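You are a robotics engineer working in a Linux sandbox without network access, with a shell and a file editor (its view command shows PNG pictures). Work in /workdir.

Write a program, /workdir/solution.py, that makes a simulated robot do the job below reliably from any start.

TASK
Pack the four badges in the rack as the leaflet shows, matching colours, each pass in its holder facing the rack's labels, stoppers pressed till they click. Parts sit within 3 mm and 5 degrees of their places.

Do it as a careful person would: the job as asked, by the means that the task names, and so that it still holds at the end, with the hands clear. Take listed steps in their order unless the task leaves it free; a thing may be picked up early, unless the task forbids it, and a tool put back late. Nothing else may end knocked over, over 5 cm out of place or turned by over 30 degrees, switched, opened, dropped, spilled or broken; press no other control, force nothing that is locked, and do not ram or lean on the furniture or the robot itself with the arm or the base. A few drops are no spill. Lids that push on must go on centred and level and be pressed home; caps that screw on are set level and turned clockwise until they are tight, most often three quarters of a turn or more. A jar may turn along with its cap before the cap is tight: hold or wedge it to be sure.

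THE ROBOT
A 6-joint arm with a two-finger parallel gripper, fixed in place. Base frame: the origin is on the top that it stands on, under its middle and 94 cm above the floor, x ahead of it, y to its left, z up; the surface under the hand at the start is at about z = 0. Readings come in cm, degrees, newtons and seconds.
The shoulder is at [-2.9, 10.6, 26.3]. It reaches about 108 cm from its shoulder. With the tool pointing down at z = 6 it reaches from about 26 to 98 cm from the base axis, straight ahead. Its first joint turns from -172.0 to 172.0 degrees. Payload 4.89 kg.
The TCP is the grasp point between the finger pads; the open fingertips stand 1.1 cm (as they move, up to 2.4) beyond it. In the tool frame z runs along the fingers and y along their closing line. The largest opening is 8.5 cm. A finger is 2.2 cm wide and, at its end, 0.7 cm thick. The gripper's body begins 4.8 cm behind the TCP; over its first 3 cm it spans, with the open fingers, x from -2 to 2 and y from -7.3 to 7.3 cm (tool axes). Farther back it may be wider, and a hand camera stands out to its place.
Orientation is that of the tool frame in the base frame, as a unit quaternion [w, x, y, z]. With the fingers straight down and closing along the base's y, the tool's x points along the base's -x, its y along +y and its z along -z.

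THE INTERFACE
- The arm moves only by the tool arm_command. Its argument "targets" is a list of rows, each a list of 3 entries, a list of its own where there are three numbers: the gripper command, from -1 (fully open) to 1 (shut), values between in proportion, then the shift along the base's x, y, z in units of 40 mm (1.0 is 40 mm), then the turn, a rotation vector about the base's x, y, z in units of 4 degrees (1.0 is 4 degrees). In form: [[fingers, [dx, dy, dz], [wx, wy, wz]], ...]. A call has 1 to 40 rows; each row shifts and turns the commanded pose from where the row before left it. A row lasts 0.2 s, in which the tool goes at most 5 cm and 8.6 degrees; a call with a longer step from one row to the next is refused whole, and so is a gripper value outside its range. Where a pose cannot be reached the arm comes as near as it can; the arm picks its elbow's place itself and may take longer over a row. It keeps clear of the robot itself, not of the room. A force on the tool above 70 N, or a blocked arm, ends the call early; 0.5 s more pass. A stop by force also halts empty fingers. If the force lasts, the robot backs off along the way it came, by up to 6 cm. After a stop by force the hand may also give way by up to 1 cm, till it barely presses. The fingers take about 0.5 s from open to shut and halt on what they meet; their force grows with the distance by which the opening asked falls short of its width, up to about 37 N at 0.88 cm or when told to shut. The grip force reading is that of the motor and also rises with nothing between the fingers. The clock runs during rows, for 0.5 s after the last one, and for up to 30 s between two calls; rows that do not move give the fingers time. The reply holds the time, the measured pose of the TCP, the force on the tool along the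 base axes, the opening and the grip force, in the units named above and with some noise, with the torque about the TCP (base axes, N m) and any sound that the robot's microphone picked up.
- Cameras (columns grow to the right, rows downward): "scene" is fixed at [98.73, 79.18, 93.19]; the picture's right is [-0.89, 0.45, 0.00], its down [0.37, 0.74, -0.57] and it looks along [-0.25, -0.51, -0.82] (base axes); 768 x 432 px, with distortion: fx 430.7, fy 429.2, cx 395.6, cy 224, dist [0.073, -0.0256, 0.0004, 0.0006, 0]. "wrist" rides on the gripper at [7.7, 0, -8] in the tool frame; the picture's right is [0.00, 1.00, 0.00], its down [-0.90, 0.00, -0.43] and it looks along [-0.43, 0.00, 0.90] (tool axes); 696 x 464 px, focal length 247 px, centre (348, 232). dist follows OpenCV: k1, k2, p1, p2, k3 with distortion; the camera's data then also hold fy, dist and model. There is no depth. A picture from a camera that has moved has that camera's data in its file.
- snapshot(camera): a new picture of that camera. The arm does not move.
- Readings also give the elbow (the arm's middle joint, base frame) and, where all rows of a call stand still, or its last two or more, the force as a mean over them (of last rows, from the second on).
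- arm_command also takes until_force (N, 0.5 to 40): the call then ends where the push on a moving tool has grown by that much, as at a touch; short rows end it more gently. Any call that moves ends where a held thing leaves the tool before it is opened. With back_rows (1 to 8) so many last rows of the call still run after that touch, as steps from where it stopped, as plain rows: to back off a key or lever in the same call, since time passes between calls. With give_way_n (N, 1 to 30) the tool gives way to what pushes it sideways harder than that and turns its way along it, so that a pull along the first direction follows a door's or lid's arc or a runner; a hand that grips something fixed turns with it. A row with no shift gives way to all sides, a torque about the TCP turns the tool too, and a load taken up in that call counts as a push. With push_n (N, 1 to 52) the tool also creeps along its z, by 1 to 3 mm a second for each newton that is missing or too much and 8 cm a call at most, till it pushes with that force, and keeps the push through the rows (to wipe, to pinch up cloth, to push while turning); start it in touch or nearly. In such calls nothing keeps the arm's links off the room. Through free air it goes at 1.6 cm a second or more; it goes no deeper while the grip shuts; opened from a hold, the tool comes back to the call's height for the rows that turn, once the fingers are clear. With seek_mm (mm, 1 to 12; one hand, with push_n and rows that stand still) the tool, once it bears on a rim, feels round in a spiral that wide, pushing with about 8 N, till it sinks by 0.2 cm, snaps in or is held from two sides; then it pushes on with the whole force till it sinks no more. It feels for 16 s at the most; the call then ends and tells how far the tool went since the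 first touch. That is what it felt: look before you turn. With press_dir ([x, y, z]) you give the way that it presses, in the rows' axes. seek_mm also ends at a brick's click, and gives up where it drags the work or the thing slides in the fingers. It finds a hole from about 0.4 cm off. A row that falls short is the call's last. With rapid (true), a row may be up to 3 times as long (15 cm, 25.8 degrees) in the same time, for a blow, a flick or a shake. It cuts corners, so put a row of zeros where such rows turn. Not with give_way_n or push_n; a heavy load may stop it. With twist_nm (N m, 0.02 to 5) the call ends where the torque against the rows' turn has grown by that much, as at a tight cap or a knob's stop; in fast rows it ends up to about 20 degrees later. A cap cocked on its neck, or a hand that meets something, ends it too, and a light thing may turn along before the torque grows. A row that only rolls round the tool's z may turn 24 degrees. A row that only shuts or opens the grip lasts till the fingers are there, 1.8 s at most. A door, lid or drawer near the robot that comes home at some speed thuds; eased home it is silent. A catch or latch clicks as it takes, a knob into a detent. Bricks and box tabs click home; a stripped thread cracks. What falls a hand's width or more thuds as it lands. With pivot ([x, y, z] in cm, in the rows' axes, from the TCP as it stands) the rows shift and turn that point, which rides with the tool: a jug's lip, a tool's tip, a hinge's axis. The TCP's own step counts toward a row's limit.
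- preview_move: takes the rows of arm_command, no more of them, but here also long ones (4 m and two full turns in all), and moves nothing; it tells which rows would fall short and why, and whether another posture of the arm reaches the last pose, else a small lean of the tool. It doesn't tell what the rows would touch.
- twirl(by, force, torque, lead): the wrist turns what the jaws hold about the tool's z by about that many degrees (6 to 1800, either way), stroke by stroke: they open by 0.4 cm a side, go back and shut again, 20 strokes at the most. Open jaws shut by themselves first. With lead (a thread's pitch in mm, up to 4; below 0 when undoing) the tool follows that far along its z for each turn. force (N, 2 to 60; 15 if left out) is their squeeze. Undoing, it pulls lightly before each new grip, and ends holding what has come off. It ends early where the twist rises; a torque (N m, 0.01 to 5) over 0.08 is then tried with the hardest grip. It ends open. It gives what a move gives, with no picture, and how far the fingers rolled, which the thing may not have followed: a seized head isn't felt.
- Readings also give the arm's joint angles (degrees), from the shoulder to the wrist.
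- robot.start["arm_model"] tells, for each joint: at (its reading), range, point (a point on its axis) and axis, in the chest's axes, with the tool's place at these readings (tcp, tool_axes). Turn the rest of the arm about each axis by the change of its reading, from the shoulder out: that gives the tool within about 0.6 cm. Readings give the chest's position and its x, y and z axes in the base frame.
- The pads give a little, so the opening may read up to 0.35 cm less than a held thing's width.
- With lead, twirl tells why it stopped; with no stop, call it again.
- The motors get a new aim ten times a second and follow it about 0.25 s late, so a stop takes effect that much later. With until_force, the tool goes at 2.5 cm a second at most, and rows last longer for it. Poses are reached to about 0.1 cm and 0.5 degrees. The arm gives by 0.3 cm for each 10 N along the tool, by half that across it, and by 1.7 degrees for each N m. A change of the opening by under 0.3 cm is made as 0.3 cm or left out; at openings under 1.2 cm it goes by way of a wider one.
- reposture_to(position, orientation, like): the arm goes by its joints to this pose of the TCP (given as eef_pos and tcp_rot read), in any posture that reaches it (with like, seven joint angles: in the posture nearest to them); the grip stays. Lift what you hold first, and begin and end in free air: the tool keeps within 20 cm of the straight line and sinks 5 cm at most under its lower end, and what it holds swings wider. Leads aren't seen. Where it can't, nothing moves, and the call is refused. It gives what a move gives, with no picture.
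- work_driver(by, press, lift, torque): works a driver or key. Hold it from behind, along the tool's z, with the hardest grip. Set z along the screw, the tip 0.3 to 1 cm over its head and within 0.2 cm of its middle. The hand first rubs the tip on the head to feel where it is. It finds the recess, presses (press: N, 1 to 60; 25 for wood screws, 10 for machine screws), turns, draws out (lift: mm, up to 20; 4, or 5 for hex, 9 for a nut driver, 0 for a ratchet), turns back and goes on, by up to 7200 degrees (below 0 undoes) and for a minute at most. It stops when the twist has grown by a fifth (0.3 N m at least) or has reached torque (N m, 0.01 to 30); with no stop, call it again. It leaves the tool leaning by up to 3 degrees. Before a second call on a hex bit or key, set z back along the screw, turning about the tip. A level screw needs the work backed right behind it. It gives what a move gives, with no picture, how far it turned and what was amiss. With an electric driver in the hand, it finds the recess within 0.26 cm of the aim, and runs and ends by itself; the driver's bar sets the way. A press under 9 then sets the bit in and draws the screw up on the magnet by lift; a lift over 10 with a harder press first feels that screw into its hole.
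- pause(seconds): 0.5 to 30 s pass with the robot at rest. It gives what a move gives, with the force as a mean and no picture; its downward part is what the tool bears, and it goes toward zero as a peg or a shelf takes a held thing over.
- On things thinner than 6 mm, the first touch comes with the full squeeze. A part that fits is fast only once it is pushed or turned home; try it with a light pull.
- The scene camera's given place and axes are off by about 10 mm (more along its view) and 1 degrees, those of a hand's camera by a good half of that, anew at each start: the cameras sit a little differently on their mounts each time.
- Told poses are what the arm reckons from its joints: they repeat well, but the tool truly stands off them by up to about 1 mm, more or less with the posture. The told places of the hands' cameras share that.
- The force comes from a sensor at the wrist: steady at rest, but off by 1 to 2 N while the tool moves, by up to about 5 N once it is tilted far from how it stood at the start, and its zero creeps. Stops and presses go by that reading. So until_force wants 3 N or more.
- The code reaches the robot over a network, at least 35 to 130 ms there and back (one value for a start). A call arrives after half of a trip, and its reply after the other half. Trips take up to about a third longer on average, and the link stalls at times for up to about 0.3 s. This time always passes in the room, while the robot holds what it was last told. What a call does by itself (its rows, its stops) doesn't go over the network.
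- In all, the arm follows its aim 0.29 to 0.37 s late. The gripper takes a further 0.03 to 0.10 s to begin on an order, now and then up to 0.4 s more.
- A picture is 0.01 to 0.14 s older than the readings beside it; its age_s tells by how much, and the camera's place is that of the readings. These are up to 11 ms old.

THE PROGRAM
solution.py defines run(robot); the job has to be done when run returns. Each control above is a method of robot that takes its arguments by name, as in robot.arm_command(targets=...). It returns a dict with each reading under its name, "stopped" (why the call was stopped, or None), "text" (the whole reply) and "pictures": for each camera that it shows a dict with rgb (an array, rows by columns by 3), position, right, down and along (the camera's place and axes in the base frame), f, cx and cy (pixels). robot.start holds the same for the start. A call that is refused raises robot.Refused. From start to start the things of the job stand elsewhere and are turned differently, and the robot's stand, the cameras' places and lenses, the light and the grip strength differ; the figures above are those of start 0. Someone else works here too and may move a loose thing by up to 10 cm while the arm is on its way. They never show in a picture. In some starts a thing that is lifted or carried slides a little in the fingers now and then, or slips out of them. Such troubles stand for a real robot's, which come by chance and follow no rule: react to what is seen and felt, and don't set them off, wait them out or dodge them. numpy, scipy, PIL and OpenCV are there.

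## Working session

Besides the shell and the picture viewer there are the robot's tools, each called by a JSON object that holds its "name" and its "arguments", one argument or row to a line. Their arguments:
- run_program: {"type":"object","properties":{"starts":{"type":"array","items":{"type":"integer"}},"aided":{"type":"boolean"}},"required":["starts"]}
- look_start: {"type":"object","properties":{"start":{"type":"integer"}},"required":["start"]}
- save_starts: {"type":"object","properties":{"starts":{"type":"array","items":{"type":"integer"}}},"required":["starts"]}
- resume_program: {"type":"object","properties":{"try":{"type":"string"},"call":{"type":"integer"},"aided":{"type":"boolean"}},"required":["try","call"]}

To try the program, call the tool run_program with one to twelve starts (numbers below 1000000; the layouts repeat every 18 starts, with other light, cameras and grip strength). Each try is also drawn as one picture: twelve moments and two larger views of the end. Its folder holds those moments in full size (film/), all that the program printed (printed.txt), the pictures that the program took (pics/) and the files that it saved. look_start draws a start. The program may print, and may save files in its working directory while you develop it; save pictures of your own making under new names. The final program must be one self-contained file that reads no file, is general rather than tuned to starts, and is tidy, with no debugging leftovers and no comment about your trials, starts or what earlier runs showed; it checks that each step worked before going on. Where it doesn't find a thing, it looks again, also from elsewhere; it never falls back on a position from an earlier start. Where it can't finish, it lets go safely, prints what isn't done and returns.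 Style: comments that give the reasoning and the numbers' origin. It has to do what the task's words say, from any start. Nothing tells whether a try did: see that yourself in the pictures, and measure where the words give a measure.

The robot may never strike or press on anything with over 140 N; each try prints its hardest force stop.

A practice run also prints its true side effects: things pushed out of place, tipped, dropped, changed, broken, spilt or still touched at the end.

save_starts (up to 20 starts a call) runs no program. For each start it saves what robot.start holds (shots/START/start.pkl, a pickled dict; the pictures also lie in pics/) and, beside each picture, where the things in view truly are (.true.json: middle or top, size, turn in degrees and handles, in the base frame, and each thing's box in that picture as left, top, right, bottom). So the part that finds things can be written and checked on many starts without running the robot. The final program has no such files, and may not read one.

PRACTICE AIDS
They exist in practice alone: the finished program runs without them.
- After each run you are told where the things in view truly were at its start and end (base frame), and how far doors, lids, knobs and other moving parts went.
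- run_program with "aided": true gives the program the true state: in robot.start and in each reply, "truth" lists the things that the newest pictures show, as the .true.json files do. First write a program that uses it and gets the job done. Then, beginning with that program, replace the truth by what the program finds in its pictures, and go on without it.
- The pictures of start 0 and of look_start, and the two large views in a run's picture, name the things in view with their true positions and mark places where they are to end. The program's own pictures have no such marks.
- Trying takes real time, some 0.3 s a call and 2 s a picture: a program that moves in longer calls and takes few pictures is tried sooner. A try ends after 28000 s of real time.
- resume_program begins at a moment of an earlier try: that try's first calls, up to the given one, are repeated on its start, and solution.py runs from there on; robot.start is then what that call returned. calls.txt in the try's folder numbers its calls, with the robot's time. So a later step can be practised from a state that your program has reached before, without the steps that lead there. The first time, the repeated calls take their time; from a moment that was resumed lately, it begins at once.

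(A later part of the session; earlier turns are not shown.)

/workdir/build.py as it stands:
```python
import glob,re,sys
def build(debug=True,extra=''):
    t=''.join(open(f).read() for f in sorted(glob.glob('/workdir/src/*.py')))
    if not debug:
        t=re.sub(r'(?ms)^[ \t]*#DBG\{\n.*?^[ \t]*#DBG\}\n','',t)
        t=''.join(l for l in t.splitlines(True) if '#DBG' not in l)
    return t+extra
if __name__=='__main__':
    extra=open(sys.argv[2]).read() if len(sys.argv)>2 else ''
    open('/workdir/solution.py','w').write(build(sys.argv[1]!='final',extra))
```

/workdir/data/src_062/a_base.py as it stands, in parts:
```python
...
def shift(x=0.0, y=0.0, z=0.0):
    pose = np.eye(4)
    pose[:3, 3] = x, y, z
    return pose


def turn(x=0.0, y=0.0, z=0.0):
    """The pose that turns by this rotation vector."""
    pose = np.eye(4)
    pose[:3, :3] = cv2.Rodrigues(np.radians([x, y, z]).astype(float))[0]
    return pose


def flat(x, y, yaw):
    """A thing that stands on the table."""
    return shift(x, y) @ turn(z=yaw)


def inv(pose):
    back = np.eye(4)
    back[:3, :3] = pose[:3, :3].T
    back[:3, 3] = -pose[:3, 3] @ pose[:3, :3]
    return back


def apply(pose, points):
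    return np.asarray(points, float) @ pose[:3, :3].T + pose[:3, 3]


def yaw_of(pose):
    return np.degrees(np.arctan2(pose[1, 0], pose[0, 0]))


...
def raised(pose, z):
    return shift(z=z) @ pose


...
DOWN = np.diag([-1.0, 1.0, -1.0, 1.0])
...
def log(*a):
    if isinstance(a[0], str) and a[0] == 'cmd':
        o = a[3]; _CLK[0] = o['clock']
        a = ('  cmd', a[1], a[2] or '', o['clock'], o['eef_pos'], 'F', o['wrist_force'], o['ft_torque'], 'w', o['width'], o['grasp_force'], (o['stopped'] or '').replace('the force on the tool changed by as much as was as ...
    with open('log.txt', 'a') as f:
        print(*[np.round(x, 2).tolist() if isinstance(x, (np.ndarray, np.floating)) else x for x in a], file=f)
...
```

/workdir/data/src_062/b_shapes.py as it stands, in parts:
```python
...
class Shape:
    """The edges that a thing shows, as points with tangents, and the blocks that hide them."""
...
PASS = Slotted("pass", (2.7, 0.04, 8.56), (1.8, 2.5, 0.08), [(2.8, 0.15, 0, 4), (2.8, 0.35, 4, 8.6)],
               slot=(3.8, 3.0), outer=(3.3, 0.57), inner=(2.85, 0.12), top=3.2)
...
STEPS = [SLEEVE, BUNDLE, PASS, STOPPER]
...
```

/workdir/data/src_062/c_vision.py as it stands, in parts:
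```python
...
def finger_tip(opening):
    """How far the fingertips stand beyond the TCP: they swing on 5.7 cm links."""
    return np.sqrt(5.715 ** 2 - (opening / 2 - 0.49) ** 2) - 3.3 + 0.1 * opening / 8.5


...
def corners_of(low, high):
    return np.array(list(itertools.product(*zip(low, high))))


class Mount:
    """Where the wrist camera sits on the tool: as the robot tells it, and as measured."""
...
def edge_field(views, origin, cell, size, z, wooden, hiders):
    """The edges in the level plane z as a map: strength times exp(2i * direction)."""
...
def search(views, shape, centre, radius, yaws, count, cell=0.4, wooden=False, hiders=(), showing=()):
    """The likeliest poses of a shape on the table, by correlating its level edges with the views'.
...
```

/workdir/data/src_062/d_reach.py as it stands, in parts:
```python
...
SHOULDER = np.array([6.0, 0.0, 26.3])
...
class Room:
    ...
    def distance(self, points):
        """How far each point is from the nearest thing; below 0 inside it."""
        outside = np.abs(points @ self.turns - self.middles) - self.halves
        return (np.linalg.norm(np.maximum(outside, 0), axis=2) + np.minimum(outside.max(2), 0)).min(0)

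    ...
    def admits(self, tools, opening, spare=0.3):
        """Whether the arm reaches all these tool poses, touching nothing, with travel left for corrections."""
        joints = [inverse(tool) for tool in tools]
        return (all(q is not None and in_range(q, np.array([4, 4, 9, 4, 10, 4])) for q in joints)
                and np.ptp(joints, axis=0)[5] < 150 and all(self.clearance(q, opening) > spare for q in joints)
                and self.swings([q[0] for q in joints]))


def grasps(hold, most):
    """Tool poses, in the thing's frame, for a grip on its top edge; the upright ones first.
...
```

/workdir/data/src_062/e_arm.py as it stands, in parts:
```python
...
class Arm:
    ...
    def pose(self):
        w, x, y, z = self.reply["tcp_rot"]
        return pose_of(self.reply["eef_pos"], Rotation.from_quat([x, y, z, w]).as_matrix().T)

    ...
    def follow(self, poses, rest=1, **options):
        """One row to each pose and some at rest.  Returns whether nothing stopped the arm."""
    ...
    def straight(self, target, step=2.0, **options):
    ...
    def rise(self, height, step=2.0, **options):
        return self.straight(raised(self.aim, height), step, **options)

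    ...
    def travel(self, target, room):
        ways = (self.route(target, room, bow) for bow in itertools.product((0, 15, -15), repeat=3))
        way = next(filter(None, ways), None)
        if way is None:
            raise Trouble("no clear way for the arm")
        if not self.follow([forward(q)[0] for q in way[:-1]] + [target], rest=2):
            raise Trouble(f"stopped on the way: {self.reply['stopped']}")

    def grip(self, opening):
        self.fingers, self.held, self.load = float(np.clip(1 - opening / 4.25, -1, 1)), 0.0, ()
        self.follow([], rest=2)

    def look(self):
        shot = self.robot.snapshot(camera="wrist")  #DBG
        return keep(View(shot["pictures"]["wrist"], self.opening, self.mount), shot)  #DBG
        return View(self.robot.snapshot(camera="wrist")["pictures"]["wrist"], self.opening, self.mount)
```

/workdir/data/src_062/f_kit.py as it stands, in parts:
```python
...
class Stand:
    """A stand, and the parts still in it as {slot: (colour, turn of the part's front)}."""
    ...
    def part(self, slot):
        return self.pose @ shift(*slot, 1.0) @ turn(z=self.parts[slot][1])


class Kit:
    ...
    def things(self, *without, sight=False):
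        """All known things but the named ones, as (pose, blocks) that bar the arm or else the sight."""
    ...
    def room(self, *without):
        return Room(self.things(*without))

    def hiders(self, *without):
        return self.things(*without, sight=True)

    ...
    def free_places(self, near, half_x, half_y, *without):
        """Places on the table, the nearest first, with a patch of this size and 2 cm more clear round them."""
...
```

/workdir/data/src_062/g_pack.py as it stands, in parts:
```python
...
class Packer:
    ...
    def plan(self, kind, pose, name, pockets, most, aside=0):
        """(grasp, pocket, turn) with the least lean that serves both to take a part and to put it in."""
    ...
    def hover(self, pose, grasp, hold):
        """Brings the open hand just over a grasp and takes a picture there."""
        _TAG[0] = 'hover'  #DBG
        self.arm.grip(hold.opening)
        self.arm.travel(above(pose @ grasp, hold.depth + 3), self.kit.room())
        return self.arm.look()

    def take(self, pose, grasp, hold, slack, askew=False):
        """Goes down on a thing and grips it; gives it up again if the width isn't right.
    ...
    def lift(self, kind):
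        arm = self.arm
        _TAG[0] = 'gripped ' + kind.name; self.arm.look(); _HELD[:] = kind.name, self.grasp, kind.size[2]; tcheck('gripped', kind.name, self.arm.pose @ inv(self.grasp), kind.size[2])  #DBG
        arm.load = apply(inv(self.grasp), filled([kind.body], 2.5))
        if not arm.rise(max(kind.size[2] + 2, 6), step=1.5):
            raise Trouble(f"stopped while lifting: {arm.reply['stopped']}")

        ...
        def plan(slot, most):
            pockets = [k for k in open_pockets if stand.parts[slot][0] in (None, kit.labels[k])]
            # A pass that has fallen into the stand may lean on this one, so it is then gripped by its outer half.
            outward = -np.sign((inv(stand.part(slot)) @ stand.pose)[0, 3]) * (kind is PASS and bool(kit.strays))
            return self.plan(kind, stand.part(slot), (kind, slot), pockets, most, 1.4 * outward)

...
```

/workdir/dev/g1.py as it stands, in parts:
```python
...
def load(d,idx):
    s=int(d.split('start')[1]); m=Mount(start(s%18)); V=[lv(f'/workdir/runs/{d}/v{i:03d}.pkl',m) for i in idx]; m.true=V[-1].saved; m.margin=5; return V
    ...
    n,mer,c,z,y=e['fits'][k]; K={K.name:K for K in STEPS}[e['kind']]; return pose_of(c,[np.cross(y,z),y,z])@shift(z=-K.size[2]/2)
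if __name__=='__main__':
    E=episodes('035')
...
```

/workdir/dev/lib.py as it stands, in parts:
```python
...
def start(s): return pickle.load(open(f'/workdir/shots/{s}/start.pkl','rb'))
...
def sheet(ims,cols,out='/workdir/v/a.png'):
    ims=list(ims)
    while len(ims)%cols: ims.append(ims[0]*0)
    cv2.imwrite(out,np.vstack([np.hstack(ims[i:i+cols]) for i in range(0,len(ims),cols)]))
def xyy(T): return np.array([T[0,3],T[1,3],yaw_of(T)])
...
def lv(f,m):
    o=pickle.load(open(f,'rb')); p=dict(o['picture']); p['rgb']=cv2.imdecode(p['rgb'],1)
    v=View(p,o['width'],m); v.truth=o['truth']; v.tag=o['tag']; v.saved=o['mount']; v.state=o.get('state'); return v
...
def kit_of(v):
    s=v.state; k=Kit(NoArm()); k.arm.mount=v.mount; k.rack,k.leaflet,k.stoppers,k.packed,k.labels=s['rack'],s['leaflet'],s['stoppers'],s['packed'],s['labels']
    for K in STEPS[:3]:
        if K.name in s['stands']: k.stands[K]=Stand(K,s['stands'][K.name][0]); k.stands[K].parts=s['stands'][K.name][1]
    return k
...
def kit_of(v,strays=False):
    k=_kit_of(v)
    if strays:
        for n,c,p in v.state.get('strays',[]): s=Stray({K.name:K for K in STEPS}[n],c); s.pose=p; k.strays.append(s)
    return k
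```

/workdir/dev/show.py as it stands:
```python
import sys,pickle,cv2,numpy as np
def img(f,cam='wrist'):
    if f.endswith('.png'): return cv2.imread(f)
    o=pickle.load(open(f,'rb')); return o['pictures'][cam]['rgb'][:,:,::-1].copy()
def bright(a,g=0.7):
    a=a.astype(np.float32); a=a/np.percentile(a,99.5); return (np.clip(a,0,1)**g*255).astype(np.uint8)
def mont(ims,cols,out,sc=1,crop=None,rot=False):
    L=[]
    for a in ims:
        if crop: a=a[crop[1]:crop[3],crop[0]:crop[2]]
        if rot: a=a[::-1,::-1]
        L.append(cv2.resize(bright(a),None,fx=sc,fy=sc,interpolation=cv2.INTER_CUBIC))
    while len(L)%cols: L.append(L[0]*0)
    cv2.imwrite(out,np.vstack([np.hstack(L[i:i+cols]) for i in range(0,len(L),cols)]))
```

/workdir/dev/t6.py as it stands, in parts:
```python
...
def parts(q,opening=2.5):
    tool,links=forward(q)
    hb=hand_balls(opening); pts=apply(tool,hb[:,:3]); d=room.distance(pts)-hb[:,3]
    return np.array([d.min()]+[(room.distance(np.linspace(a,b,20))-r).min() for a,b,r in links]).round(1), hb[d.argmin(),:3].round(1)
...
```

```bash
cd /workdir; cat dev/prep.py; cat dev/sim.py | head -70; grep -n "^==\|^look.*study pass\|TROUBLE\|^! setback" runs/057_start182/log.txt | head -40; wc -l runs/057_start182/calls.txt; sed -n 1,5p runs/057_start182/calls.txt
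```

```text
import sys,re
for d in sys.argv[1:]:
    L=open(f'/workdir/runs/{d}/log.txt').read().split('== take stopper')[0].split('== fetch stopper')[0].split('== drag')[0].splitlines()
    n=sum(l.startswith('  cmd') or l.startswith('look ') for l in L)
    v=[l for l in L if l.startswith('look ')][-1]; c=[l for l in L if l.startswith('  cmd')][-1]
    print(d,n,v,c[:60],open(f'/workdir/runs/{d}/calls.txt').read().splitlines()[n-2:n+1])
# dry run of the planning alone, with a kinematic mock robot and the true layout
from lib import *
import faulthandler; faulthandler.dump_traceback_later(500,exit=True)
import os; os.makedirs('/tmp/dry',exist_ok=True); C=pickle.load(open('/workdir/dev/cal2.pkl','rb')); os.chdir('/tmp/dry')
LF={int(d.split('start')[1])%18:p for d,p in pickle.load(open('/workdir/data/leaflets.pkl','rb')).items() if 'start47' not in d}
G=globals(); LINES=[]
def log(*a):
    if isinstance(a[0],str) and a[0].startswith(('==','TROUBLE','! setback')): LINES.append(' '.join(str(np.round(x,0).tolist() if isinstance(x,(np.ndarray,np.floating)) else x) for x in a))
class Mock:
    def __init__(s,n):
        s.start=start(n); s.r=dict(s.start); s.T=shift(*s.r['eef_pos'])@DOWN; s.rows=0; s.width=None; s.h=s.l=99; s.tilt=0; s.B=Room([(LF[n]@LEAFLET_LEAN,[block(0, -0.25, 21.8, 0.25, 0, 29.9)])]); s.B.turns,s.B.middles,s.B.halves=s.B.turns[-1:],s.B.middles[-1:],s.B.halves[-1:]
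    def arm_command(s,targets,**kw):
        if kw.get('until_force')==12 and len(targets)>8 and targets[0][1][2]<-0.03 and s.width: targets=targets[:-5]
        for g,d,w in targets:
            assert np.linalg.norm(d)*4<5 and np.linalg.norm(w)*4<8.6,(d,w)
            p=s.T[:3,3]+np.array(d)*4; s.T=turn(*np.array(w)*4)@s.T; s.T[:3,3]=p; s.rows+=1
            if s.width and lib._P[0].arm.held: s.tilt=max(s.tilt,np.degrees(np.arccos(min(1,(s.T@inv(lib._P[0].grasp))[2,2]))))
            q=inverse(s.T); assert q is not None,s.T
            a=np.radians(q[0]+90); s.h=min(s.h,s.B.distance((SHOULDER+15.8*np.array([np.cos(a),np.sin(a),0]))[None])[0]-6); s.l=min(s.l,min((s.B.distance(np.linspace(a,b,18))-r).min() for a,b,r in forward(q)[1]))
        x,y,z,w=Rotation.from_matrix(s.T[:3,:3]).as_quat()
        s.r=dict(s.r,eef_pos=s.T[:3,3].tolist(),tcp_rot=[w,x,y,z],width=max((1-g)*4.25,s.width or 0),stopped=None,heard='snap'); s.r['joint angles']=np.insert(q,2,0)
        return s.r
class FakeFit:
    def __init__(s,v,shape,pose,*a,**k): s.pose=pose; s.support=1
Fit=FakeFit; search=lambda v,sh,c,r,yaws,*a,**k:[(1,flat(c[0],c[1],np.mean(yaws)))]
import lib; tparts=lib.tparts; lib.confirm=lambda v,sh,pose,*a,**k:(None if sh is RACK and os.environ.get('ALL') else pose); lib.relocate=lambda v,sh,pose,*a,**k:(len(v)<2 and LINES.append(f'== RACKVIEWS {len(v)}')) or FakeFit(v,sh,pose); lib.locate=lambda v,sh,pose,*a,**k:FakeFit(v,sh,pose); lib.in_hand=lambda a:None; lib.slid_sleeve=lambda v,p:None; lib.Fit=Fit; lib.search=search; lib.log=log; lib.tcheck=lambda *a:None
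Arm.look=lambda s:None; Mock.Refused=KeyError
_take=Packer.take
def take(s,pose,grasp,hold,*a,**k): s.arm.robot.width=hold.width; _take(s,pose,grasp,hold,*a,**k)
Packer.take=take
_pr=Packer.press
Packer.press=lambda s,o,h,f:(_pr(s,o,h,f),h+0.3+f/30)[1]
_lg=Packer.let_go
def let_go(s,h): s.arm.robot.width=0; _lg(s,h)
Packer.let_go=let_go
Kit.spot_stoppers=lambda s,v,near,r:s.stoppers.append(shift(*(0.4*unit(SHOULDER[:2]-near[:2,3])*(r==10)))@near)
NOISE=float(os.environ.get('NOISE',0)); rng=np.random.default_rng()
def jit(p,s=1): return p@shift(*rng.normal(0,NOISE*s,2))@turn(z=rng.normal(0,NOISE*s*2))
for n in map(int,sys.argv[1:]) if sys.argv[1:] else range(18):
    def explore(k):
        k.arm.straight(raised(k.arm.pose,45-k.arm.pose[2,3]),step=4); k.sweep(52,58,[a for a in range(90,-91,-30) if a+30>=azimuth_of(C[n][1])+15]); a=k.roll_views(C[n][1][:3,3],32); h=k.arm.pose[2,3]
        k.rack=jit(C[n][1],0.5); k.leaflet=jit(LF[n]); k.labels=list(COLOURS); k.stoppers=[jit(flat(*xyy(p))) for p in tparts(truth(n),'stopper')]
        for K in STEPS[:3]: k.stands[K]=Stand(K,jit(tstand(n,K.name)))
        for K,cs in ((PASS,'black orange green blue'),(BUNDLE,'blue green orange black')): k.stands[K].parts={sl:(c,0) for sl,c in zip(K.slots,cs.split())}
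        k.explored=True; ends=sorted((apply(k.rack,(x,0,0)) for x in (-7,7)),key=np.linalg.norm); b=k.roll_views(ends[0],17)
        if len(a)+len(b)<8 or h>32.5 or k.arm.pose[2,3]>17.5: LINES.append(f'== rolls {len(a)} {h:.0f} {len(b)} {k.arm.pose[2,3]:.0f}')
    def study(k,K):
        st=k.stands[K]; v=sum((k.look_at(apply(st.pose,(0,0,5)),yaw_of(st.pose)+y,30,28,9*st.pose[:3,0]) for y in (-90,90)),[])
        st.studied=True
        if len(v)<2: LINES.append(f'== study {K.name} {len(v)}')
    Kit.explore=explore; lib.tparts=lambda *a:(tparts(*a) if len(a)>1 else [(dict(centre=(0,0,0)),np.eye(4))]); Kit.study=study; LINES.clear(); r=Mock(n); t0=time.time(); run(r)
    print(n,r.rows,f'h{r.h:.1f} l{r.l:.1f} T{r.tilt:.0f}',f'{time.time()-t0:.0f}s',*[l[3:].replace('take ','').replace('pocket ','p').replace('.0','').replace(', ',',').replace('lean ','L').replace('bundle','B').replace('sleeve','S') for l in LINES if not ('take' in l) or os.environ.get('V')],sep='|',flush=True)
72:== take sleeve (5.3, 3.8) (None, 0) pocket 0 lean 0.0
117:== take sleeve (-5.3, 3.8) (None, 0) pocket 1 lean 15.0
161:== slide sleeve [0.64, 1.89, 45.0] [5.3, 5.2] lean 0.0
183:== take sleeve (5.3, -3.8) (None, 0) pocket 2 lean 0.0
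227:== take sleeve (-5.3, -3.8) (None, 0) pocket 3 lean 20.0
272:== slide sleeve [-1.81, -1.0, -44.92] [5.3, 5.2] lean 0.0
307:== take bundle (4.8, 4.2) ('blue', 180) pocket 2 lean 0.0
352:== take bundle (-4.8, 4.2) ('orange', 180) pocket 0 lean 0.0
397:== take bundle (4.8, -4.2) ('green', 180) pocket 3 lean 0.0
442:== take bundle (-4.8, -4.2) ('black', 180) pocket 1 lean 0.0
489:look 52 study pass [63.27, 48.95, 20.77]
492:look 53 study pass [58.4, 21.95, 20.79]
500:== take pass (3.8, 3.0) ('black', 180) pocket 1 lean 0.0
575:== take pass (-3.8, 3.0) ('green', 180) pocket 3 lean 0.0
650:== take pass (3.8, -3.0) ('orange', 180) pocket 0 lean 0.0
725:== take pass (-3.8, -3.0) ('blue', 180) pocket 2 lean 0.0
800:== take stopper [73.48, 12.12, 86.08] pocket 0 lean 0.0
836:== take stopper [68.95, 25.88, 6.48] pocket 1 lean 0.0
872:== take stopper [79.24, 2.35, 41.32] pocket 2 lean 0.0
908:== take stopper [60.96, 17.95, 159.8] pocket 3 lean 0.0
396 runs/057_start182/calls.txt
1 1.5 s arm_command
2 5.2 s arm_command
3 5.3 s snapshot
4 8.3 s arm_command
5 8.4 s snapshot
```

```bash
cd /workdir; cat > dev/prep2.py <<'E'
import sys,re
for d in sys.argv[1:]:
    L=open(f'/workdir/runs/{d}/log.txt').read()
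    a,b=L.split('== take pass',1); L=(a+b.split('\nlook ')[0]).splitlines(); v=b.split('\nlook ')[1].split()[0]
    n=sum(l.startswith('  cmd') or l.startswith('look ') for l in L)+1
    print(d,int(d.split('start')[1])%18,'call',n,'v',v,open(f'/workdir/runs/{d}/calls.txt').read().splitlines()[n-1], 'setback' in a)
E
python dev/prep2.py $(ls runs | grep -E '^05[67]')
cat > dev/h0.py <<'E'
def restore_state(robot, STATE):
    told = Mount(pickle.load(open('/workdir/shots/0/start.pkl', 'rb')))
    Mount.__init__ = lambda self, s: self.__dict__.update(told.__dict__)
    P = Packer(robot); o = pickle.load(open('/workdir/runs/' + STATE, 'rb')); s = o['state']; k = P.kit
    P.arm.mount.true, P.arm.mount.margin = o['mount'], 5
    k.rack, k.leaflet, k.stoppers, k.packed, k.labels, k.explored = s['rack'], s['leaflet'], s['stoppers'], s['packed'], s['labels'], True
    for K in STEPS[:3]:
        k.stands[K] = Stand(K, s['stands'][K.name][0]); k.stands[K].parts = s['stands'][K.name][1]; k.stands[K].studied = True
    P.arm.fingers = 1 - P.arm.opening / 4.25; _P[0] = P
    return P
def true_pass(P, colour):
    name = dict(orange='visitor', black='staff', blue='contractor', green='press')[colour]
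    return next((t for t in P.arm.reply.get('truth') or [] if name + ' pass' in t['name']), None)
E
cat > dev/x11.py <<'E'
def run(robot):
    P = restore_state(robot, '057_start182/v054.pkl'); arm, kit = P.arm, P.kit
    stand = kit.stands[PASS]; slot = (3.8, 3.0); pose = stand.part(slot); colour = stand.parts[slot][0]
    g = next(grasps(PASS.hold, 0)); g = P.plan(PASS, pose, (PASS, slot), [1], 30)[0]
    P.hover(pose, g, PASS.hold); stand.parts.pop(slot); P.take(pose, g, PASS.hold, 0.12); P.lift(PASS)
    place = next(p for p in kit.free_places(flat(65, 0, 0), 12, 12) if kit.room().admits([p @ shift(0, 4, 0.5) @ turn(x=35) @ g], 3))
    arm.travel(place @ shift(0, 4, 0.5) @ turn(x=35) @ g, kit.room()); arm.grip(3); arm.rise(10); arm.look()
    t = true_pass(P, colour); print(t)
    def show(label):
        t = true_pass(P, colour); print(label, arm.pose[:3, 3].round(2), round(yaw_of(arm.pose), 1), arm.reply['wrist_force'], arm.reply['stopped'], t and (t['centre'], t['yaw'], t['tilt'], t['size'] if 'size' in t else ''))
    for opening, force, move, spin in [(0, 8, (8, 0), 0), (0, 4, (-8, 0), 0), (0, 4, (0, 6), 0), (0, 8, (0, 0), 40), (3, 8, (0, -6), 0), (3, 8, (0, 0), -40), (6, 8, (0, 0), 40), (6, 4, (0, 0), -40), (6, 4, (5, 5), 0)]:
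        arm.grip(opening); arm.look(); t = true_pass(P, colour)
        yaw = (t['yaw'] + 90) % 180 - 90
        tool = flat(*t['centre'][:2], yaw) @ DOWN @ shift(z=-finger_tip(opening))
        arm.travel(raised(tool, 5), kit.room()); arm.straight(raised(tool, -0.8), step=0.2, until_force=3)
        arm.follow([], rest=4, push_n=force, press_dir=[0, 0, -1]); show(f'-- {opening} {force} {move} {spin}')
        arm.straight(shift(*move) @ arm.aim @ turn(z=-spin), step=0.5, push_n=force, press_dir=[0, 0, -1]); show('moved')
        arm.rise(8); arm.look(); show('lifted')
E
cat dev/h0.py dev/x11.py > /tmp/x.py; python build.py dbg /tmp/x.py
```

```text
056_start167 5 call 223 v 57 223 534.3 s snapshot False
056_start168 6 call 247 v 57 247 586.7 s snapshot False
056_start170 8 call 196 v 52 196 468.8 s snapshot False
056_start172 10 call 196 v 52 196 470.7 s snapshot False
056_start173 11 call 196 v 52 196 453.6 s snapshot False
056_start174 12 call 306 v 93 306 803.9 s snapshot True
056_start176 14 call 192 v 50 192 437.5 s snapshot False
056_start178 16 call 255 v 63 255 591.8 s snapshot False
056_start179 17 call 216 v 54 216 499.1 s snapshot False
056_start181 1 call 218 v 55 218 539.2 s snapshot False
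056_start183 3 call 197 v 51 197 460.1 s snapshot False
056_start189 9 call 366 v 109 366 1071.8 s snapshot True
057_start175 13 call 216 v 54 216 522.8 s snapshot False
057_start177 15 call 194 v 51 194 452.9 s snapshot False
057_start180 0 call 195 v 51 195 468.2 s snapshot False
057_start182 2 call 216 v 54 216 520.6 s snapshot False
057_start184 4 call 197 v 52 197 456.1 s snapshot False
057_start185 5 call 225 v 57 225 539.3 s snapshot False
057_start187 7 call 222 v 57 222 520.7 s snapshot False
057_start194 14 call 223 v 63 223 548.2 s snapshot True
057_start196 16 call 219 v 55 219 526.0 s snapshot False
057_start199 1 call 218 v 55 218 524.8 s snapshot False
057_start201 3 call 202 v 54 202 464.6 s snapshot False
057_start207 9 call 284 v 84 284 684.6 s snapshot True
```

{"name": "resume_program", "arguments": {
  "try": "057_start182",
  "call": 216,
  "aided": true
}}

```text
start 182: the program crashed; ended at 532 s after 8 calls; force stops 0; side effects: pack pass black is still touched; picture: runs/063_start182/film.png
truly, at the start (base frame, cm): clear badge sleeve middle [103.5, 6.9, 6.8], turned 115.0 degrees; orange lanyard bundle middle [52.4, 59.2, 6.2], turned 155.0 degrees; visitor pass middle [59.7, 40.2, 5.3], turned 136.0 degrees; clear badge sleeve middle [99.0, 16.5, 6.8], turned 115.0 degrees; black lanyard bundle middle [56.0, 66.7, 6.2], turned 155.0 degrees; staff pass middle [55.5, 35.9, 5.3], turned 136.0 degrees; clear badge sleeve middle [96.7, 3.7, 6.8], turned 115.0 degrees; blue lanyard bundle middle [43.7, 63.3, 6.2], turned 155.0 degrees; contractor pass middle [65.1, 34.9, 5.3], turned 136.0 degrees; clear badge sleeve middle [92.2, 13.3, 6.8], turned 115.0 degrees; green lanyard bundle middle [47.3, 70.9, 6.2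], turned 155.0 degrees; press pass middle [61.1, 30.8, 5.3], turned 136.0 degrees; sleeve stopper middle [73.4, 12.1, 0.9], turned -94.0 degrees; sleeve stopper middle [79.2, 2.3, 0.9], turned 41.0 degrees; sleeve stopper middle [68.9, 25.9, 0.9], turned -173.0 degrees; sleeve stopper middle [60.9, 17.9, 0.9], turned -20.0 degrees
truly, at the end (base frame, cm): clear badge sleeve middle [63.2, 50.0, 7.0], turned 135.0 degrees; orange lanyard bundle middle [85.2, 28.2, 6.7], turned 135.0 degrees; visitor pass middle [59.7, 40.2, 5.3], turned 136.0 degrees; clear badge sleeve middle [70.6, 42.7, 7.0], turned 135.0 degrees; black lanyard bundle middle [78.0, 35.4, 6.7], turned 135.0 degrees; staff pass middle [55.6, 36.0, 15.8], turned 136.0 degrees; clear badge sleeve middle [78.0, 35.3, 7.0], turned 135.0 degrees; blue lanyard bundle middle [70.6, 42.6, 6.7], turned 135.0 degrees; contractor pass middle [65.1, 34.9, 5.3], turned 135.0 degrees; clear badge sleeve middle [85.3, 28.0, 7.0], turned 135.0 degrees; green lanyard bundle middle [63.4, 49.9, 6.7], turned 135.0 degrees; press pass middle [61.1, 30.8, 5.3], turned 136.0 degrees; sleeve stopper middle [73.4, 12.1, 0.9], turned -94.0 degrees; sleeve stopper middle [79.2, 2.3, 0.9], turned 41.0 degrees; sleeve stopper middle [68.9, 25.9, 0.9], turned -173.0 degrees; sleeve stopper middle [60.9, 17.9, 0.9], turned -20.0 degrees
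Traceback (most recent call last):
  File "solution.py", line 2365, in run
    place = next(p for p in kit.free_places(flat(65, 0, 0), 12, 12) if kit.room().admits([p @ shift(0, 4, 0.5) @ turn(x=35) @ g], 3))
StopIteration
```

```bash
cd /workdir; sed -i 's/kit.free_places(flat(65, 0, 0), 12, 12)/kit.free_places(flat(58, -4, 0), 7, 7)/' dev/x11.py; cat dev/h0.py dev/x11.py > /tmp/x.py; python build.py dbg /tmp/x.py; cd dev; python - <<'E'
from lib import *
import pickle
o=pickle.load(open('/workdir/runs/057_start182/v054.pkl','rb'))
v=lv('/workdir/runs/057_start182/v054.pkl',Mount(start(2))); k=kit_of(v); g=next(grasps(PASS.hold,0))
for p in itertools.islice(k.free_places(flat(58,-4,0),7,7),12): print(xyy(p),k.room().admits([p @ shift(0, 4, 0.5) @ turn(x=35) @ g], 3))
E
```

```text
[40.41 38.89  0.  ] False
[40.41 38.89 90.  ] True
[ 40.41  38.89 180.  ] True
[ 40.41  38.89 -90.  ] False
[34.76 38.88  0.  ] False
[34.76 38.88 90.  ] True
[ 34.76  38.88 180.  ] True
[ 34.76  38.88 -90.  ] False
[37.58 41.72  0.  ] False
[37.58 41.72 45.  ] True
[37.58 41.72 90.  ] True
[ 37.58  41.72 135.  ] True
```

```bash
cd /workdir; sed -i 's/place = next(p for p in kit.free_places.*/place = next(p for p in (flat(60, -8, a) for a in range(0, 360, 45)) if kit.room().admits([p @ shift(0, 4, 0.5) @ turn(x=35) @ g], 3))/' dev/x11.py; cat dev/h0.py dev/x11.py > /tmp/x.py; python build.py dbg /tmp/x.py
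```

```text
(no output)
```

{"name": "resume_program", "arguments": {
  "try": "057_start182",
  "call": 216,
  "aided": true
}}

```text
start 182: the program crashed; ended at 532 s after 8 calls; force stops 0; side effects: pack pass black is still touched; picture: runs/064_start182/film.png
truly, at the start (base frame, cm): clear badge sleeve middle [103.5, 6.9, 6.8], turned 115.0 degrees; orange lanyard bundle middle [52.4, 59.2, 6.2], turned 155.0 degrees; visitor pass middle [59.7, 40.2, 5.3], turned 136.0 degrees; clear badge sleeve middle [99.0, 16.5, 6.8], turned 115.0 degrees; black lanyard bundle middle [56.0, 66.7, 6.2], turned 155.0 degrees; staff pass middle [55.5, 35.9, 5.3], turned 136.0 degrees; clear badge sleeve middle [96.7, 3.7, 6.8], turned 115.0 degrees; blue lanyard bundle middle [43.7, 63.3, 6.2], turned 155.0 degrees; contractor pass middle [65.1, 34.9, 5.3], turned 136.0 degrees; clear badge sleeve middle [92.2, 13.3, 6.8], turned 115.0 degrees; green lanyard bundle middle [47.3, 70.9, 6.2], turned 155.0 degrees; press pass middle [61.1, 30.8, 5.3], turned 136.0 degrees; sleeve stopper middle [73.4, 12.1, 0.9], turned -94.0 degrees; sleeve stopper middle [79.2, 2.3, 0.9], turned 41.0 degrees; sleeve stopper middle [68.9, 25.9, 0.9], turned -173.0 degrees; sleeve stopper middle [60.9, 17.9, 0.9], turned -20.0 degrees
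truly, at the end (base frame, cm): clear badge sleeve middle [63.2, 50.0, 7.0], turned 135.0 degrees; orange lanyard bundle middle [85.2, 28.2, 6.7], turned 135.0 degrees; visitor pass middle [59.7, 40.2, 5.3], turned 136.0 degrees; clear badge sleeve middle [70.6, 42.7, 7.0], turned 135.0 degrees; black lanyard bundle middle [78.0, 35.4, 6.7], turned 135.0 degrees; staff pass middle [55.5, 36.0, 15.9], turned 136.0 degrees; clear badge sleeve middle [78.0, 35.3, 7.0], turned 135.0 degrees; blue lanyard bundle middle [70.6, 42.6, 6.7], turned 135.0 degrees; contractor pass middle [65.1, 34.9, 5.3], turned 136.0 degrees; clear badge sleeve middle [85.3, 28.0, 7.0], turned 135.0 degrees; green lanyard bundle middle [63.4, 49.9, 6.7], turned 135.0 degrees; press pass middle [61.1, 30.8, 5.3], turned 136.0 degrees; sleeve stopper middle [73.4, 12.1, 0.9], turned -94.0 degrees; sleeve stopper middle [79.2, 2.3, 0.9], turned 41.0 degrees; sleeve stopper middle [68.9, 25.9, 0.9], turned -173.0 degrees; sleeve stopper middle [60.9, 17.9, 0.9], turned -20.0 degrees
Traceback (most recent call last):
  File "solution.py", line 2365, in run
    place = next(p for p in (flat(60, -8, a) for a in range(0, 360, 45)) if kit.room().admits([p @ shift(0, 4, 0.5) @ turn(x=35) @ g], 3))
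StopIteration
```

```bash
cd /workdir/dev; cat > t2.py <<'E'
from lib import *
v=lv('/workdir/runs/057_start182/v054.pkl',Mount(start(2))); k=kit_of(v); g=next(grasps(PASS.hold,0))
print(xyy(k.leaflet),xyy(k.rack))
for x,y in [(60,-8),(65,-8),(70,-8),(70,-12),(66,-16),(40,40)]:
  print(x,y,[k.room().admits([flat(x,y,a) @ shift(0, 4, 0.5) @ turn(x=35) @ g], 3) for a in range(0,360,45)], k.room().distance(np.array([[x,y,3.]])), k.room().distance(np.array([[x,y,20.]])))
E
python t2.py
```

```text
[ 51.26  12.47 -45.55] [ 74.36  38.93 -44.94]
60 -8 [False, False, False, False, False, False, False, False] [3.] [2.81]
65 -8 [np.True_, np.True_, False, np.True_, False, False, False, False] [3.] [6.37]
70 -8 [np.True_, np.True_, np.True_, np.True_, False, False, False, False] [3.] [10.76]
70 -12 [np.True_, np.True_, np.True_, np.True_, False, False, False, False] [3.] [10.97]
66 -16 [np.True_, np.True_, np.True_, np.True_, False, False, False, np.True_] [3.] [9.01]
40 40 [False, np.True_, np.True_, np.True_, np.True_, False, np.True_, False] [3.] [17.11]
```

```bash
cd /workdir; sed -i 's/flat(60, -8, a)/flat(72, -9, a)/' dev/x11.py; cat dev/h0.py dev/x11.py > /tmp/x.py; python build.py dbg /tmp/x.py
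```

```text
(no output)
```

{"name": "resume_program", "arguments": {
  "try": "057_start182",
  "call": 216,
  "aided": true
}}

```text
start 182: the program ran to its end; ended at 696 s after 84 calls; force stops 0; side effects: none; picture: runs/065_start182/film.png
truly, at the start (base frame, cm): clear badge sleeve middle [103.5, 6.9, 6.8], turned 115.0 degrees; orange lanyard bundle middle [52.4, 59.2, 6.2], turned 155.0 degrees; visitor pass middle [59.7, 40.2, 5.3], turned 136.0 degrees; clear badge sleeve middle [99.0, 16.5, 6.8], turned 115.0 degrees; black lanyard bundle middle [56.0, 66.7, 6.2], turned 155.0 degrees; staff pass middle [55.5, 35.9, 5.3], turned 136.0 degrees; clear badge sleeve middle [96.7, 3.7, 6.8], turned 115.0 degrees; blue lanyard bundle middle [43.7, 63.3, 6.2], turned 155.0 degrees; contractor pass middle [65.1, 34.9, 5.3], turned 136.0 degrees; clear badge sleeve middle [92.2, 13.3, 6.8], turned 115.0 degrees; green lanyard bundle middle [47.3, 70.9, 6.2], turned 155.0 degrees; press pass middle [61.1, 30.8, 5.3], turned 136.0 degrees; sleeve stopper middle [73.4, 12.1, 0.9], turned -94.0 degrees; sleeve stopper middle [79.2, 2.3, 0.9], turned 41.0 degrees; sleeve stopper middle [68.9, 25.9, 0.9], turned -173.0 degrees; sleeve stopper middle [60.9, 17.9, 0.9], turned -20.0 degrees
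truly, at the end (base frame, cm): clear badge sleeve middle [63.2, 50.0, 7.0], turned 135.0 degrees; orange lanyard bundle middle [85.2, 28.2, 6.7], turned 135.0 degrees; visitor pass middle [59.7, 40.2, 5.3], turned 135.0 degrees; clear badge sleeve middle [70.6, 42.7, 7.0], turned 135.0 degrees; black lanyard bundle middle [78.0, 35.4, 6.7], turned 135.0 degrees; staff pass middle [73.4, -14.4, 0.0], turned 176.0 degrees; clear badge sleeve middle [78.0, 35.3, 7.0], turned 135.0 degrees; blue lanyard bundle middle [70.6, 42.6, 6.7], turned 135.0 degrees; contractor pass middle [65.1, 34.9, 5.3], turned 135.0 degrees; clear badge sleeve middle [85.3, 28.0, 7.0], turned 135.0 degrees; green lanyard bundle middle [63.4, 49.9, 6.7], turned 135.0 degrees; press pass middle [61.1, 30.8, 5.3], turned 135.0 degrees; sleeve stopper middle [73.4, 12.1, 0.9], turned -94.0 degrees; sleeve stopper middle [79.2, 2.3, 0.9], turned 41.0 degrees; sleeve stopper middle [68.9, 25.9, 0.9], turned -173.0 degrees; sleeve stopper middle [60.9, 17.9, 0.9], turned -20.0 degrees
.8, 0.5] None ([68.5, -14.6, 0.0], -179.0, 90, [5.4, 0.1, 8.6])
-- 0 4 (0, 6) 0 [ 68.52 -14.59   2.43] -178.6 [-0.8, 1.0, 2.9] None ([68.6, -14.6, 0.0], -179.0, 90, [5.4, 0.1, 8.6])
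moved [ 68.46 -12.47   2.46] -178.6 [0.6, 0.2, 2.0] stopped in row 7: the arm was blocked (forearm on something outside); the commanded pose is now the measured one ([68.6, -13.1, 0.0], -179.0, 90, [5.4, 0.1, 8.6])
lifted [ 68.44 -12.51  10.41] -178.6 [0.1, 0.7, 0.3] None ([68.6, -13.1, 0.0], -179.0, 90, [5.4, 0.1, 8.6])
-- 0 8 (0, 0) 40 [ 68.67 -13.11   2.41] -179.1 [-1.0, 1.2, 7.3] None ([68.6, -13.1, 0.0], -179.0, 90, [5.4, 0.1, 8.6])
moved [ 68.68 -13.14   2.42] -139.1 [1.5, 1.6, 6.8] None ([68.7, -13.2, 0.0], -178.0, 90, [5.4, 0.1, 8.6])
lifted [ 68.65 -13.12  10.05] -139.0 [0.1, 0.8, 0.0] None ([68.7, -13.2, 0.0], -178.0, 90, [5.4, 0.1, 8.6])
-- 3 8 (0, -6) 0 [ 68.66 -13.21   2.37] -177.7 [-1.9, 1.4, 7.8] None ([68.7, -13.2, 0.0], -178.0, 90, [5.4, 0.1, 8.6])
moved [ 68.76 -19.14   2.36] -177.7 [-0.2, 3.5, 7.7] None ([68.8, -18.5, 0.0], -178.0, 90, [5.4, 0.1, 8.6])
lifted [ 68.68 -19.19  10.12] -177.7 [0.6, 1.1, -0.3] None ([68.8, -18.5, 0.0], -178.0, 90, [5.4, 0.1, 8.6])
-- 3 8 (0, 0) -40 [ 68.81 -18.56   2.38] -178.2 [-0.5, 1.8, 7.5] None ([68.8, -18.5, 0.0], -178.0, 90, [5.4, 0.1, 8.6])
moved [ 68.84 -18.61   2.37] 142.1 [1.2, 1.3, 8.8] None ([68.8, -18.4, 0.0], 174.0, 90, [5.4, 0.1, 8.6])
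lifted [ 68.77 -18.54  10.  ] 141.7 [-0.2, 0.8, -0.2] None ([68.8, -18.4, 0.0], 174.0, 90, [5.4, 0.1, 8.6])
-- 6 8 (0, 0) 40 [ 68.82 -18.41   1.91] 174.0 [-1.7, 2.5, 9.9] None ([68.9, -18.4, 0.0], 174.0, 90, [5.4, 0.1, 8.6])
moved [ 68.82 -18.4    1.91] -146.5 [0.8, 1.7, 8.8] None ([68.9, -18.4, 0.0], -148.0, 90, [5.4, 0.1, 8.6])
lifted [ 68.75 -18.4    9.51] -146.3 [0.6, 0.9, 0.3] None ([68.9, -18.4, 0.0], -147.0, 90, [5.4, 0.1, 8.6])
-- 6 4 (0, 0) -40 [ 68.91 -18.46   1.91] -146.8 [0.7, 1.8, 3.4] None ([68.9, -18.5, 0.0], -147.0, 90, [5.4, 0.1, 8.6])
moved [ 68.93 -18.42   1.9 ] 173.3 [0.0, 0.9, 3.4] None ([69.0, -18.4, 0.0], 176.0, 90, [5.4, 0.1, 8.6])
lifted [ 68.86 -18.38   9.8 ] 173.3 [0.2, 1.2, -0.7] None ([69.0, -18.4, 0.0], 176.0, 90, [5.4, 0.1, 8.6])
-- 6 4 (5, 5) 0 [ 69.04 -18.41   1.94] 176.0 [-0.2, 0.9, 3.4] None ([69.0, -18.4, 0.0], 176.0, 90, [5.4, 0.1, 8.6])
moved [ 73.99 -13.42   1.89] 175.9 [-0.4, 0.4, 2.9] None ([73.4, -14.4, 0.0], 176.0, 90, [5.4, 0.1, 8.6])
lifted [ 73.97 -13.4    9.84] 176.0 [0.4, 1.3, -0.1] None ([73.4, -14.4, 0.0], 176.0, 90, [5.4, 0.1, 8.6])
```

```bash
cd /workdir; head -8 runs/065_start182/printed.txt | cut -c1-250; grep -h "in slot?" runs/0[4-6]*/log.txt | awk '{print $5, $6, $7}' | sort -r | head -24 | tr '\n' ';'; cd dev; cat > t3.py <<'E'
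from lib import *
RUNS={0:('057_start180',51),1:('057_start199',55),2:('057_start182',54),3:('057_start201',54),4:('057_start184',52),5:('057_start185',57),6:('056_start168',57),7:('057_start187',57),8:('056_start170',52),9:('057_start207',84),10:('056_start172',52),11:('056_start173',52),12:('056_start174',93),13:('057_start175',54),14:('056_start176',50),15:('057_start177',51),16:('057_start196',55),17:('056_start179',54)}
from g1 import load
def kit_at(n):
    d,i=RUNS[n]; v,=load(d,[i]); return kit_of(v),v
if __name__=='__main__':
  B=Shape([((-15,0,0),(15,0,0))]); ims=[]; out={}
  for n in range(18):
    k,v=kit_at(n); V=[x for x in load(RUNS[n][0],range(0,22)) if x.tag=='survey']; t0=time.time()
    F=search(V,B,SHOULDER,80,range(0,180,2),120,0.5,hiders=k.hiders())
    corners=np.vstack([apply(p,corners_of(*b)) for p,bl in k.things('board') for b in bl]+[np.zeros((1,3))])
    f=edge_field(V,(-60,-110),0.75,(293,240),0,False,k.hiders()); im=cv2.cvtColor(np.uint8(np.abs(f)*255),cv2.COLOR_GRAY2BGR); good=[]
    for s,p in F:
        p=p if inv(p)[1,3]<0 else p@turn(z=180); ok=apply(inv(p),corners)[:,1].max()<-1
        q=((p[:2,3]-(-60,-110))/.75).astype(int); cv2.circle(im,tuple(q.tolist()),1,(0,255,0) if ok and s>0.5 else (0,255,255) if ok else (0,0,255),-1)
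        if ok: good.append((s,p))
    cv2.circle(im,(80,146),3,(255,0,0),-1); im=im[::-1].copy(); cv2.putText(im,str(n),(5,20),0,.6,(0,255,255),2); ims.append(im); out[n]=good
    print(n,len(V),len(good),[round(float(s),2) for s,_ in good[::10]],round(time.time()-t0,1))
  sheet(ims,6); pickle.dump(out,open('brinks.pkl','wb'))
E
python t3.py
```

```text
{'name': 'staff pass', 'centre': [72.0, -8.1, 0.0], 'size': [5.4, 0.1, 8.6], 'yaw': -179.0, 'tilt': 90, 'foot_top_z': [0.0, 0.1]}
-- 0 8 (8, 0) 0 [72.02 -8.11  2.37] -179.2 [-2.2, 1.2, 7.9] None ([75.1, -14.4, 0.0], -179.0, 90, [5.4, 0.1, 8.6])
moved [79.95 -8.1   2.36] -179.2 [-5.1, 0.4, 7.5] None ([75.1, -14.4, 0.0], -179.0, 90, [5.4, 0.1, 8.6])
lifted [80.02 -8.06 10.15] -179.2 [0.1, 0.6, -0.2] None ([75.1, -14.4, 0.0], -179.0, 90, [5.4, 0.1, 8.6])
-- 0 4 (-8, 0) 0 [ 75.12 -14.4    2.41] -179.1 [-0.1, 1.1, 3.0] None ([75.2, -14.4, 0.0], -179.0, 90, [5.4, 0.1, 8.6])
moved [ 67.13 -14.46   2.44] -179.2 [1.6, 1.7, 4.2] None ([68.5, -14.6, 0.0], -179.0, 90, [5.4, 0.1, 8.6])
lifted [ 67.12 -14.39  10.32] -179.1 [0.1, 0.8, 0.5] None ([68.5, -14.6, 0.0], -179.0, 90, [5.4, 0.1, 8.6])
-- 0 4 (0, 6) 0 [ 68.52 -14.59   2.43] -178.6 [-0.8, 1.0, 2.9] None ([68.6, -14.6, 0.0], -179.0, 90, [5.4, 0.1, 8.6])
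0.87 -1.86 0.99;0.85 -1.85 0.98;0.78 -1.87 0.94;0.68 -2.7 0.86;0.68 -1.86 0.89;0.66 -1.86 0.89;0.66 -1.08 0.93;0.63 -1.86 0.87;0.62 -2.1 0.79;0.62 -1.7 0.79;0.57 -2.14 0.86;0.57 -1.86 0.93;0.56 -1.82 0.78;0.56 -0.63 0.36;0.51 1 1;0.44 -0.75 0.89;0.42 0 0.0;0.39 -1.0 0.85;0.35 1.09 0.5;0.35 -0.86 0.49;0.33 1 0.8;0.33 0.31 0.19;0.33 0.31 0.18;0.33 0.28 0.18;0 5 62 [1.0, 1.0, 0.97, 0.89, 0.87, 0.86, 0.84] 0.8
1 6 71 [1.0, 0.99, 0.98, 0.94, 0.91, 0.86, 0.81, 0.79] 0.9
2 5 67 [1.0, 0.99, 0.97, 0.92, 0.9, 0.88, 0.82] 0.7
3 5 49 [1.0, 1.0, 0.99, 0.99, 0.86] 0.7
4 6 51 [0.99, 0.99, 0.89, 0.87, 0.86, 0.78] 0.8
5 6 16 [0.93, 0.9] 0.8
6 5 47 [0.99, 0.96, 0.94, 0.93, 0.91] 0.8
7 5 69 [1.0, 0.99, 0.99, 0.95, 0.91, 0.84, 0.81] 0.8
8 6 89 [1.0, 0.99, 0.96, 0.96, 0.95, 0.94, 0.91, 0.89, 0.85] 0.8
9 6 5 [0.95] 0.8
10 6 69 [1.0, 0.99, 0.99, 0.96, 0.92, 0.87, 0.85] 0.9
11 6 21 [0.99, 0.99, 0.98] 0.8
12 4 53 [0.97, 0.92, 0.86, 0.81, 0.76, 0.73] 0.7
13 5 63 [1.0, 1.0, 0.94, 0.91, 0.88, 0.86, 0.84] 0.7
14 4 34 [0.99, 0.99, 0.84, 0.73] 0.7
15 5 59 [0.99, 0.99, 0.96, 0.92, 0.91, 0.9] 0.8
16 6 59 [1.0, 0.99, 0.96, 0.93, 0.9, 0.85] 0.8
17 5 21 [0.99, 0.88, 0.81] 0.8
```

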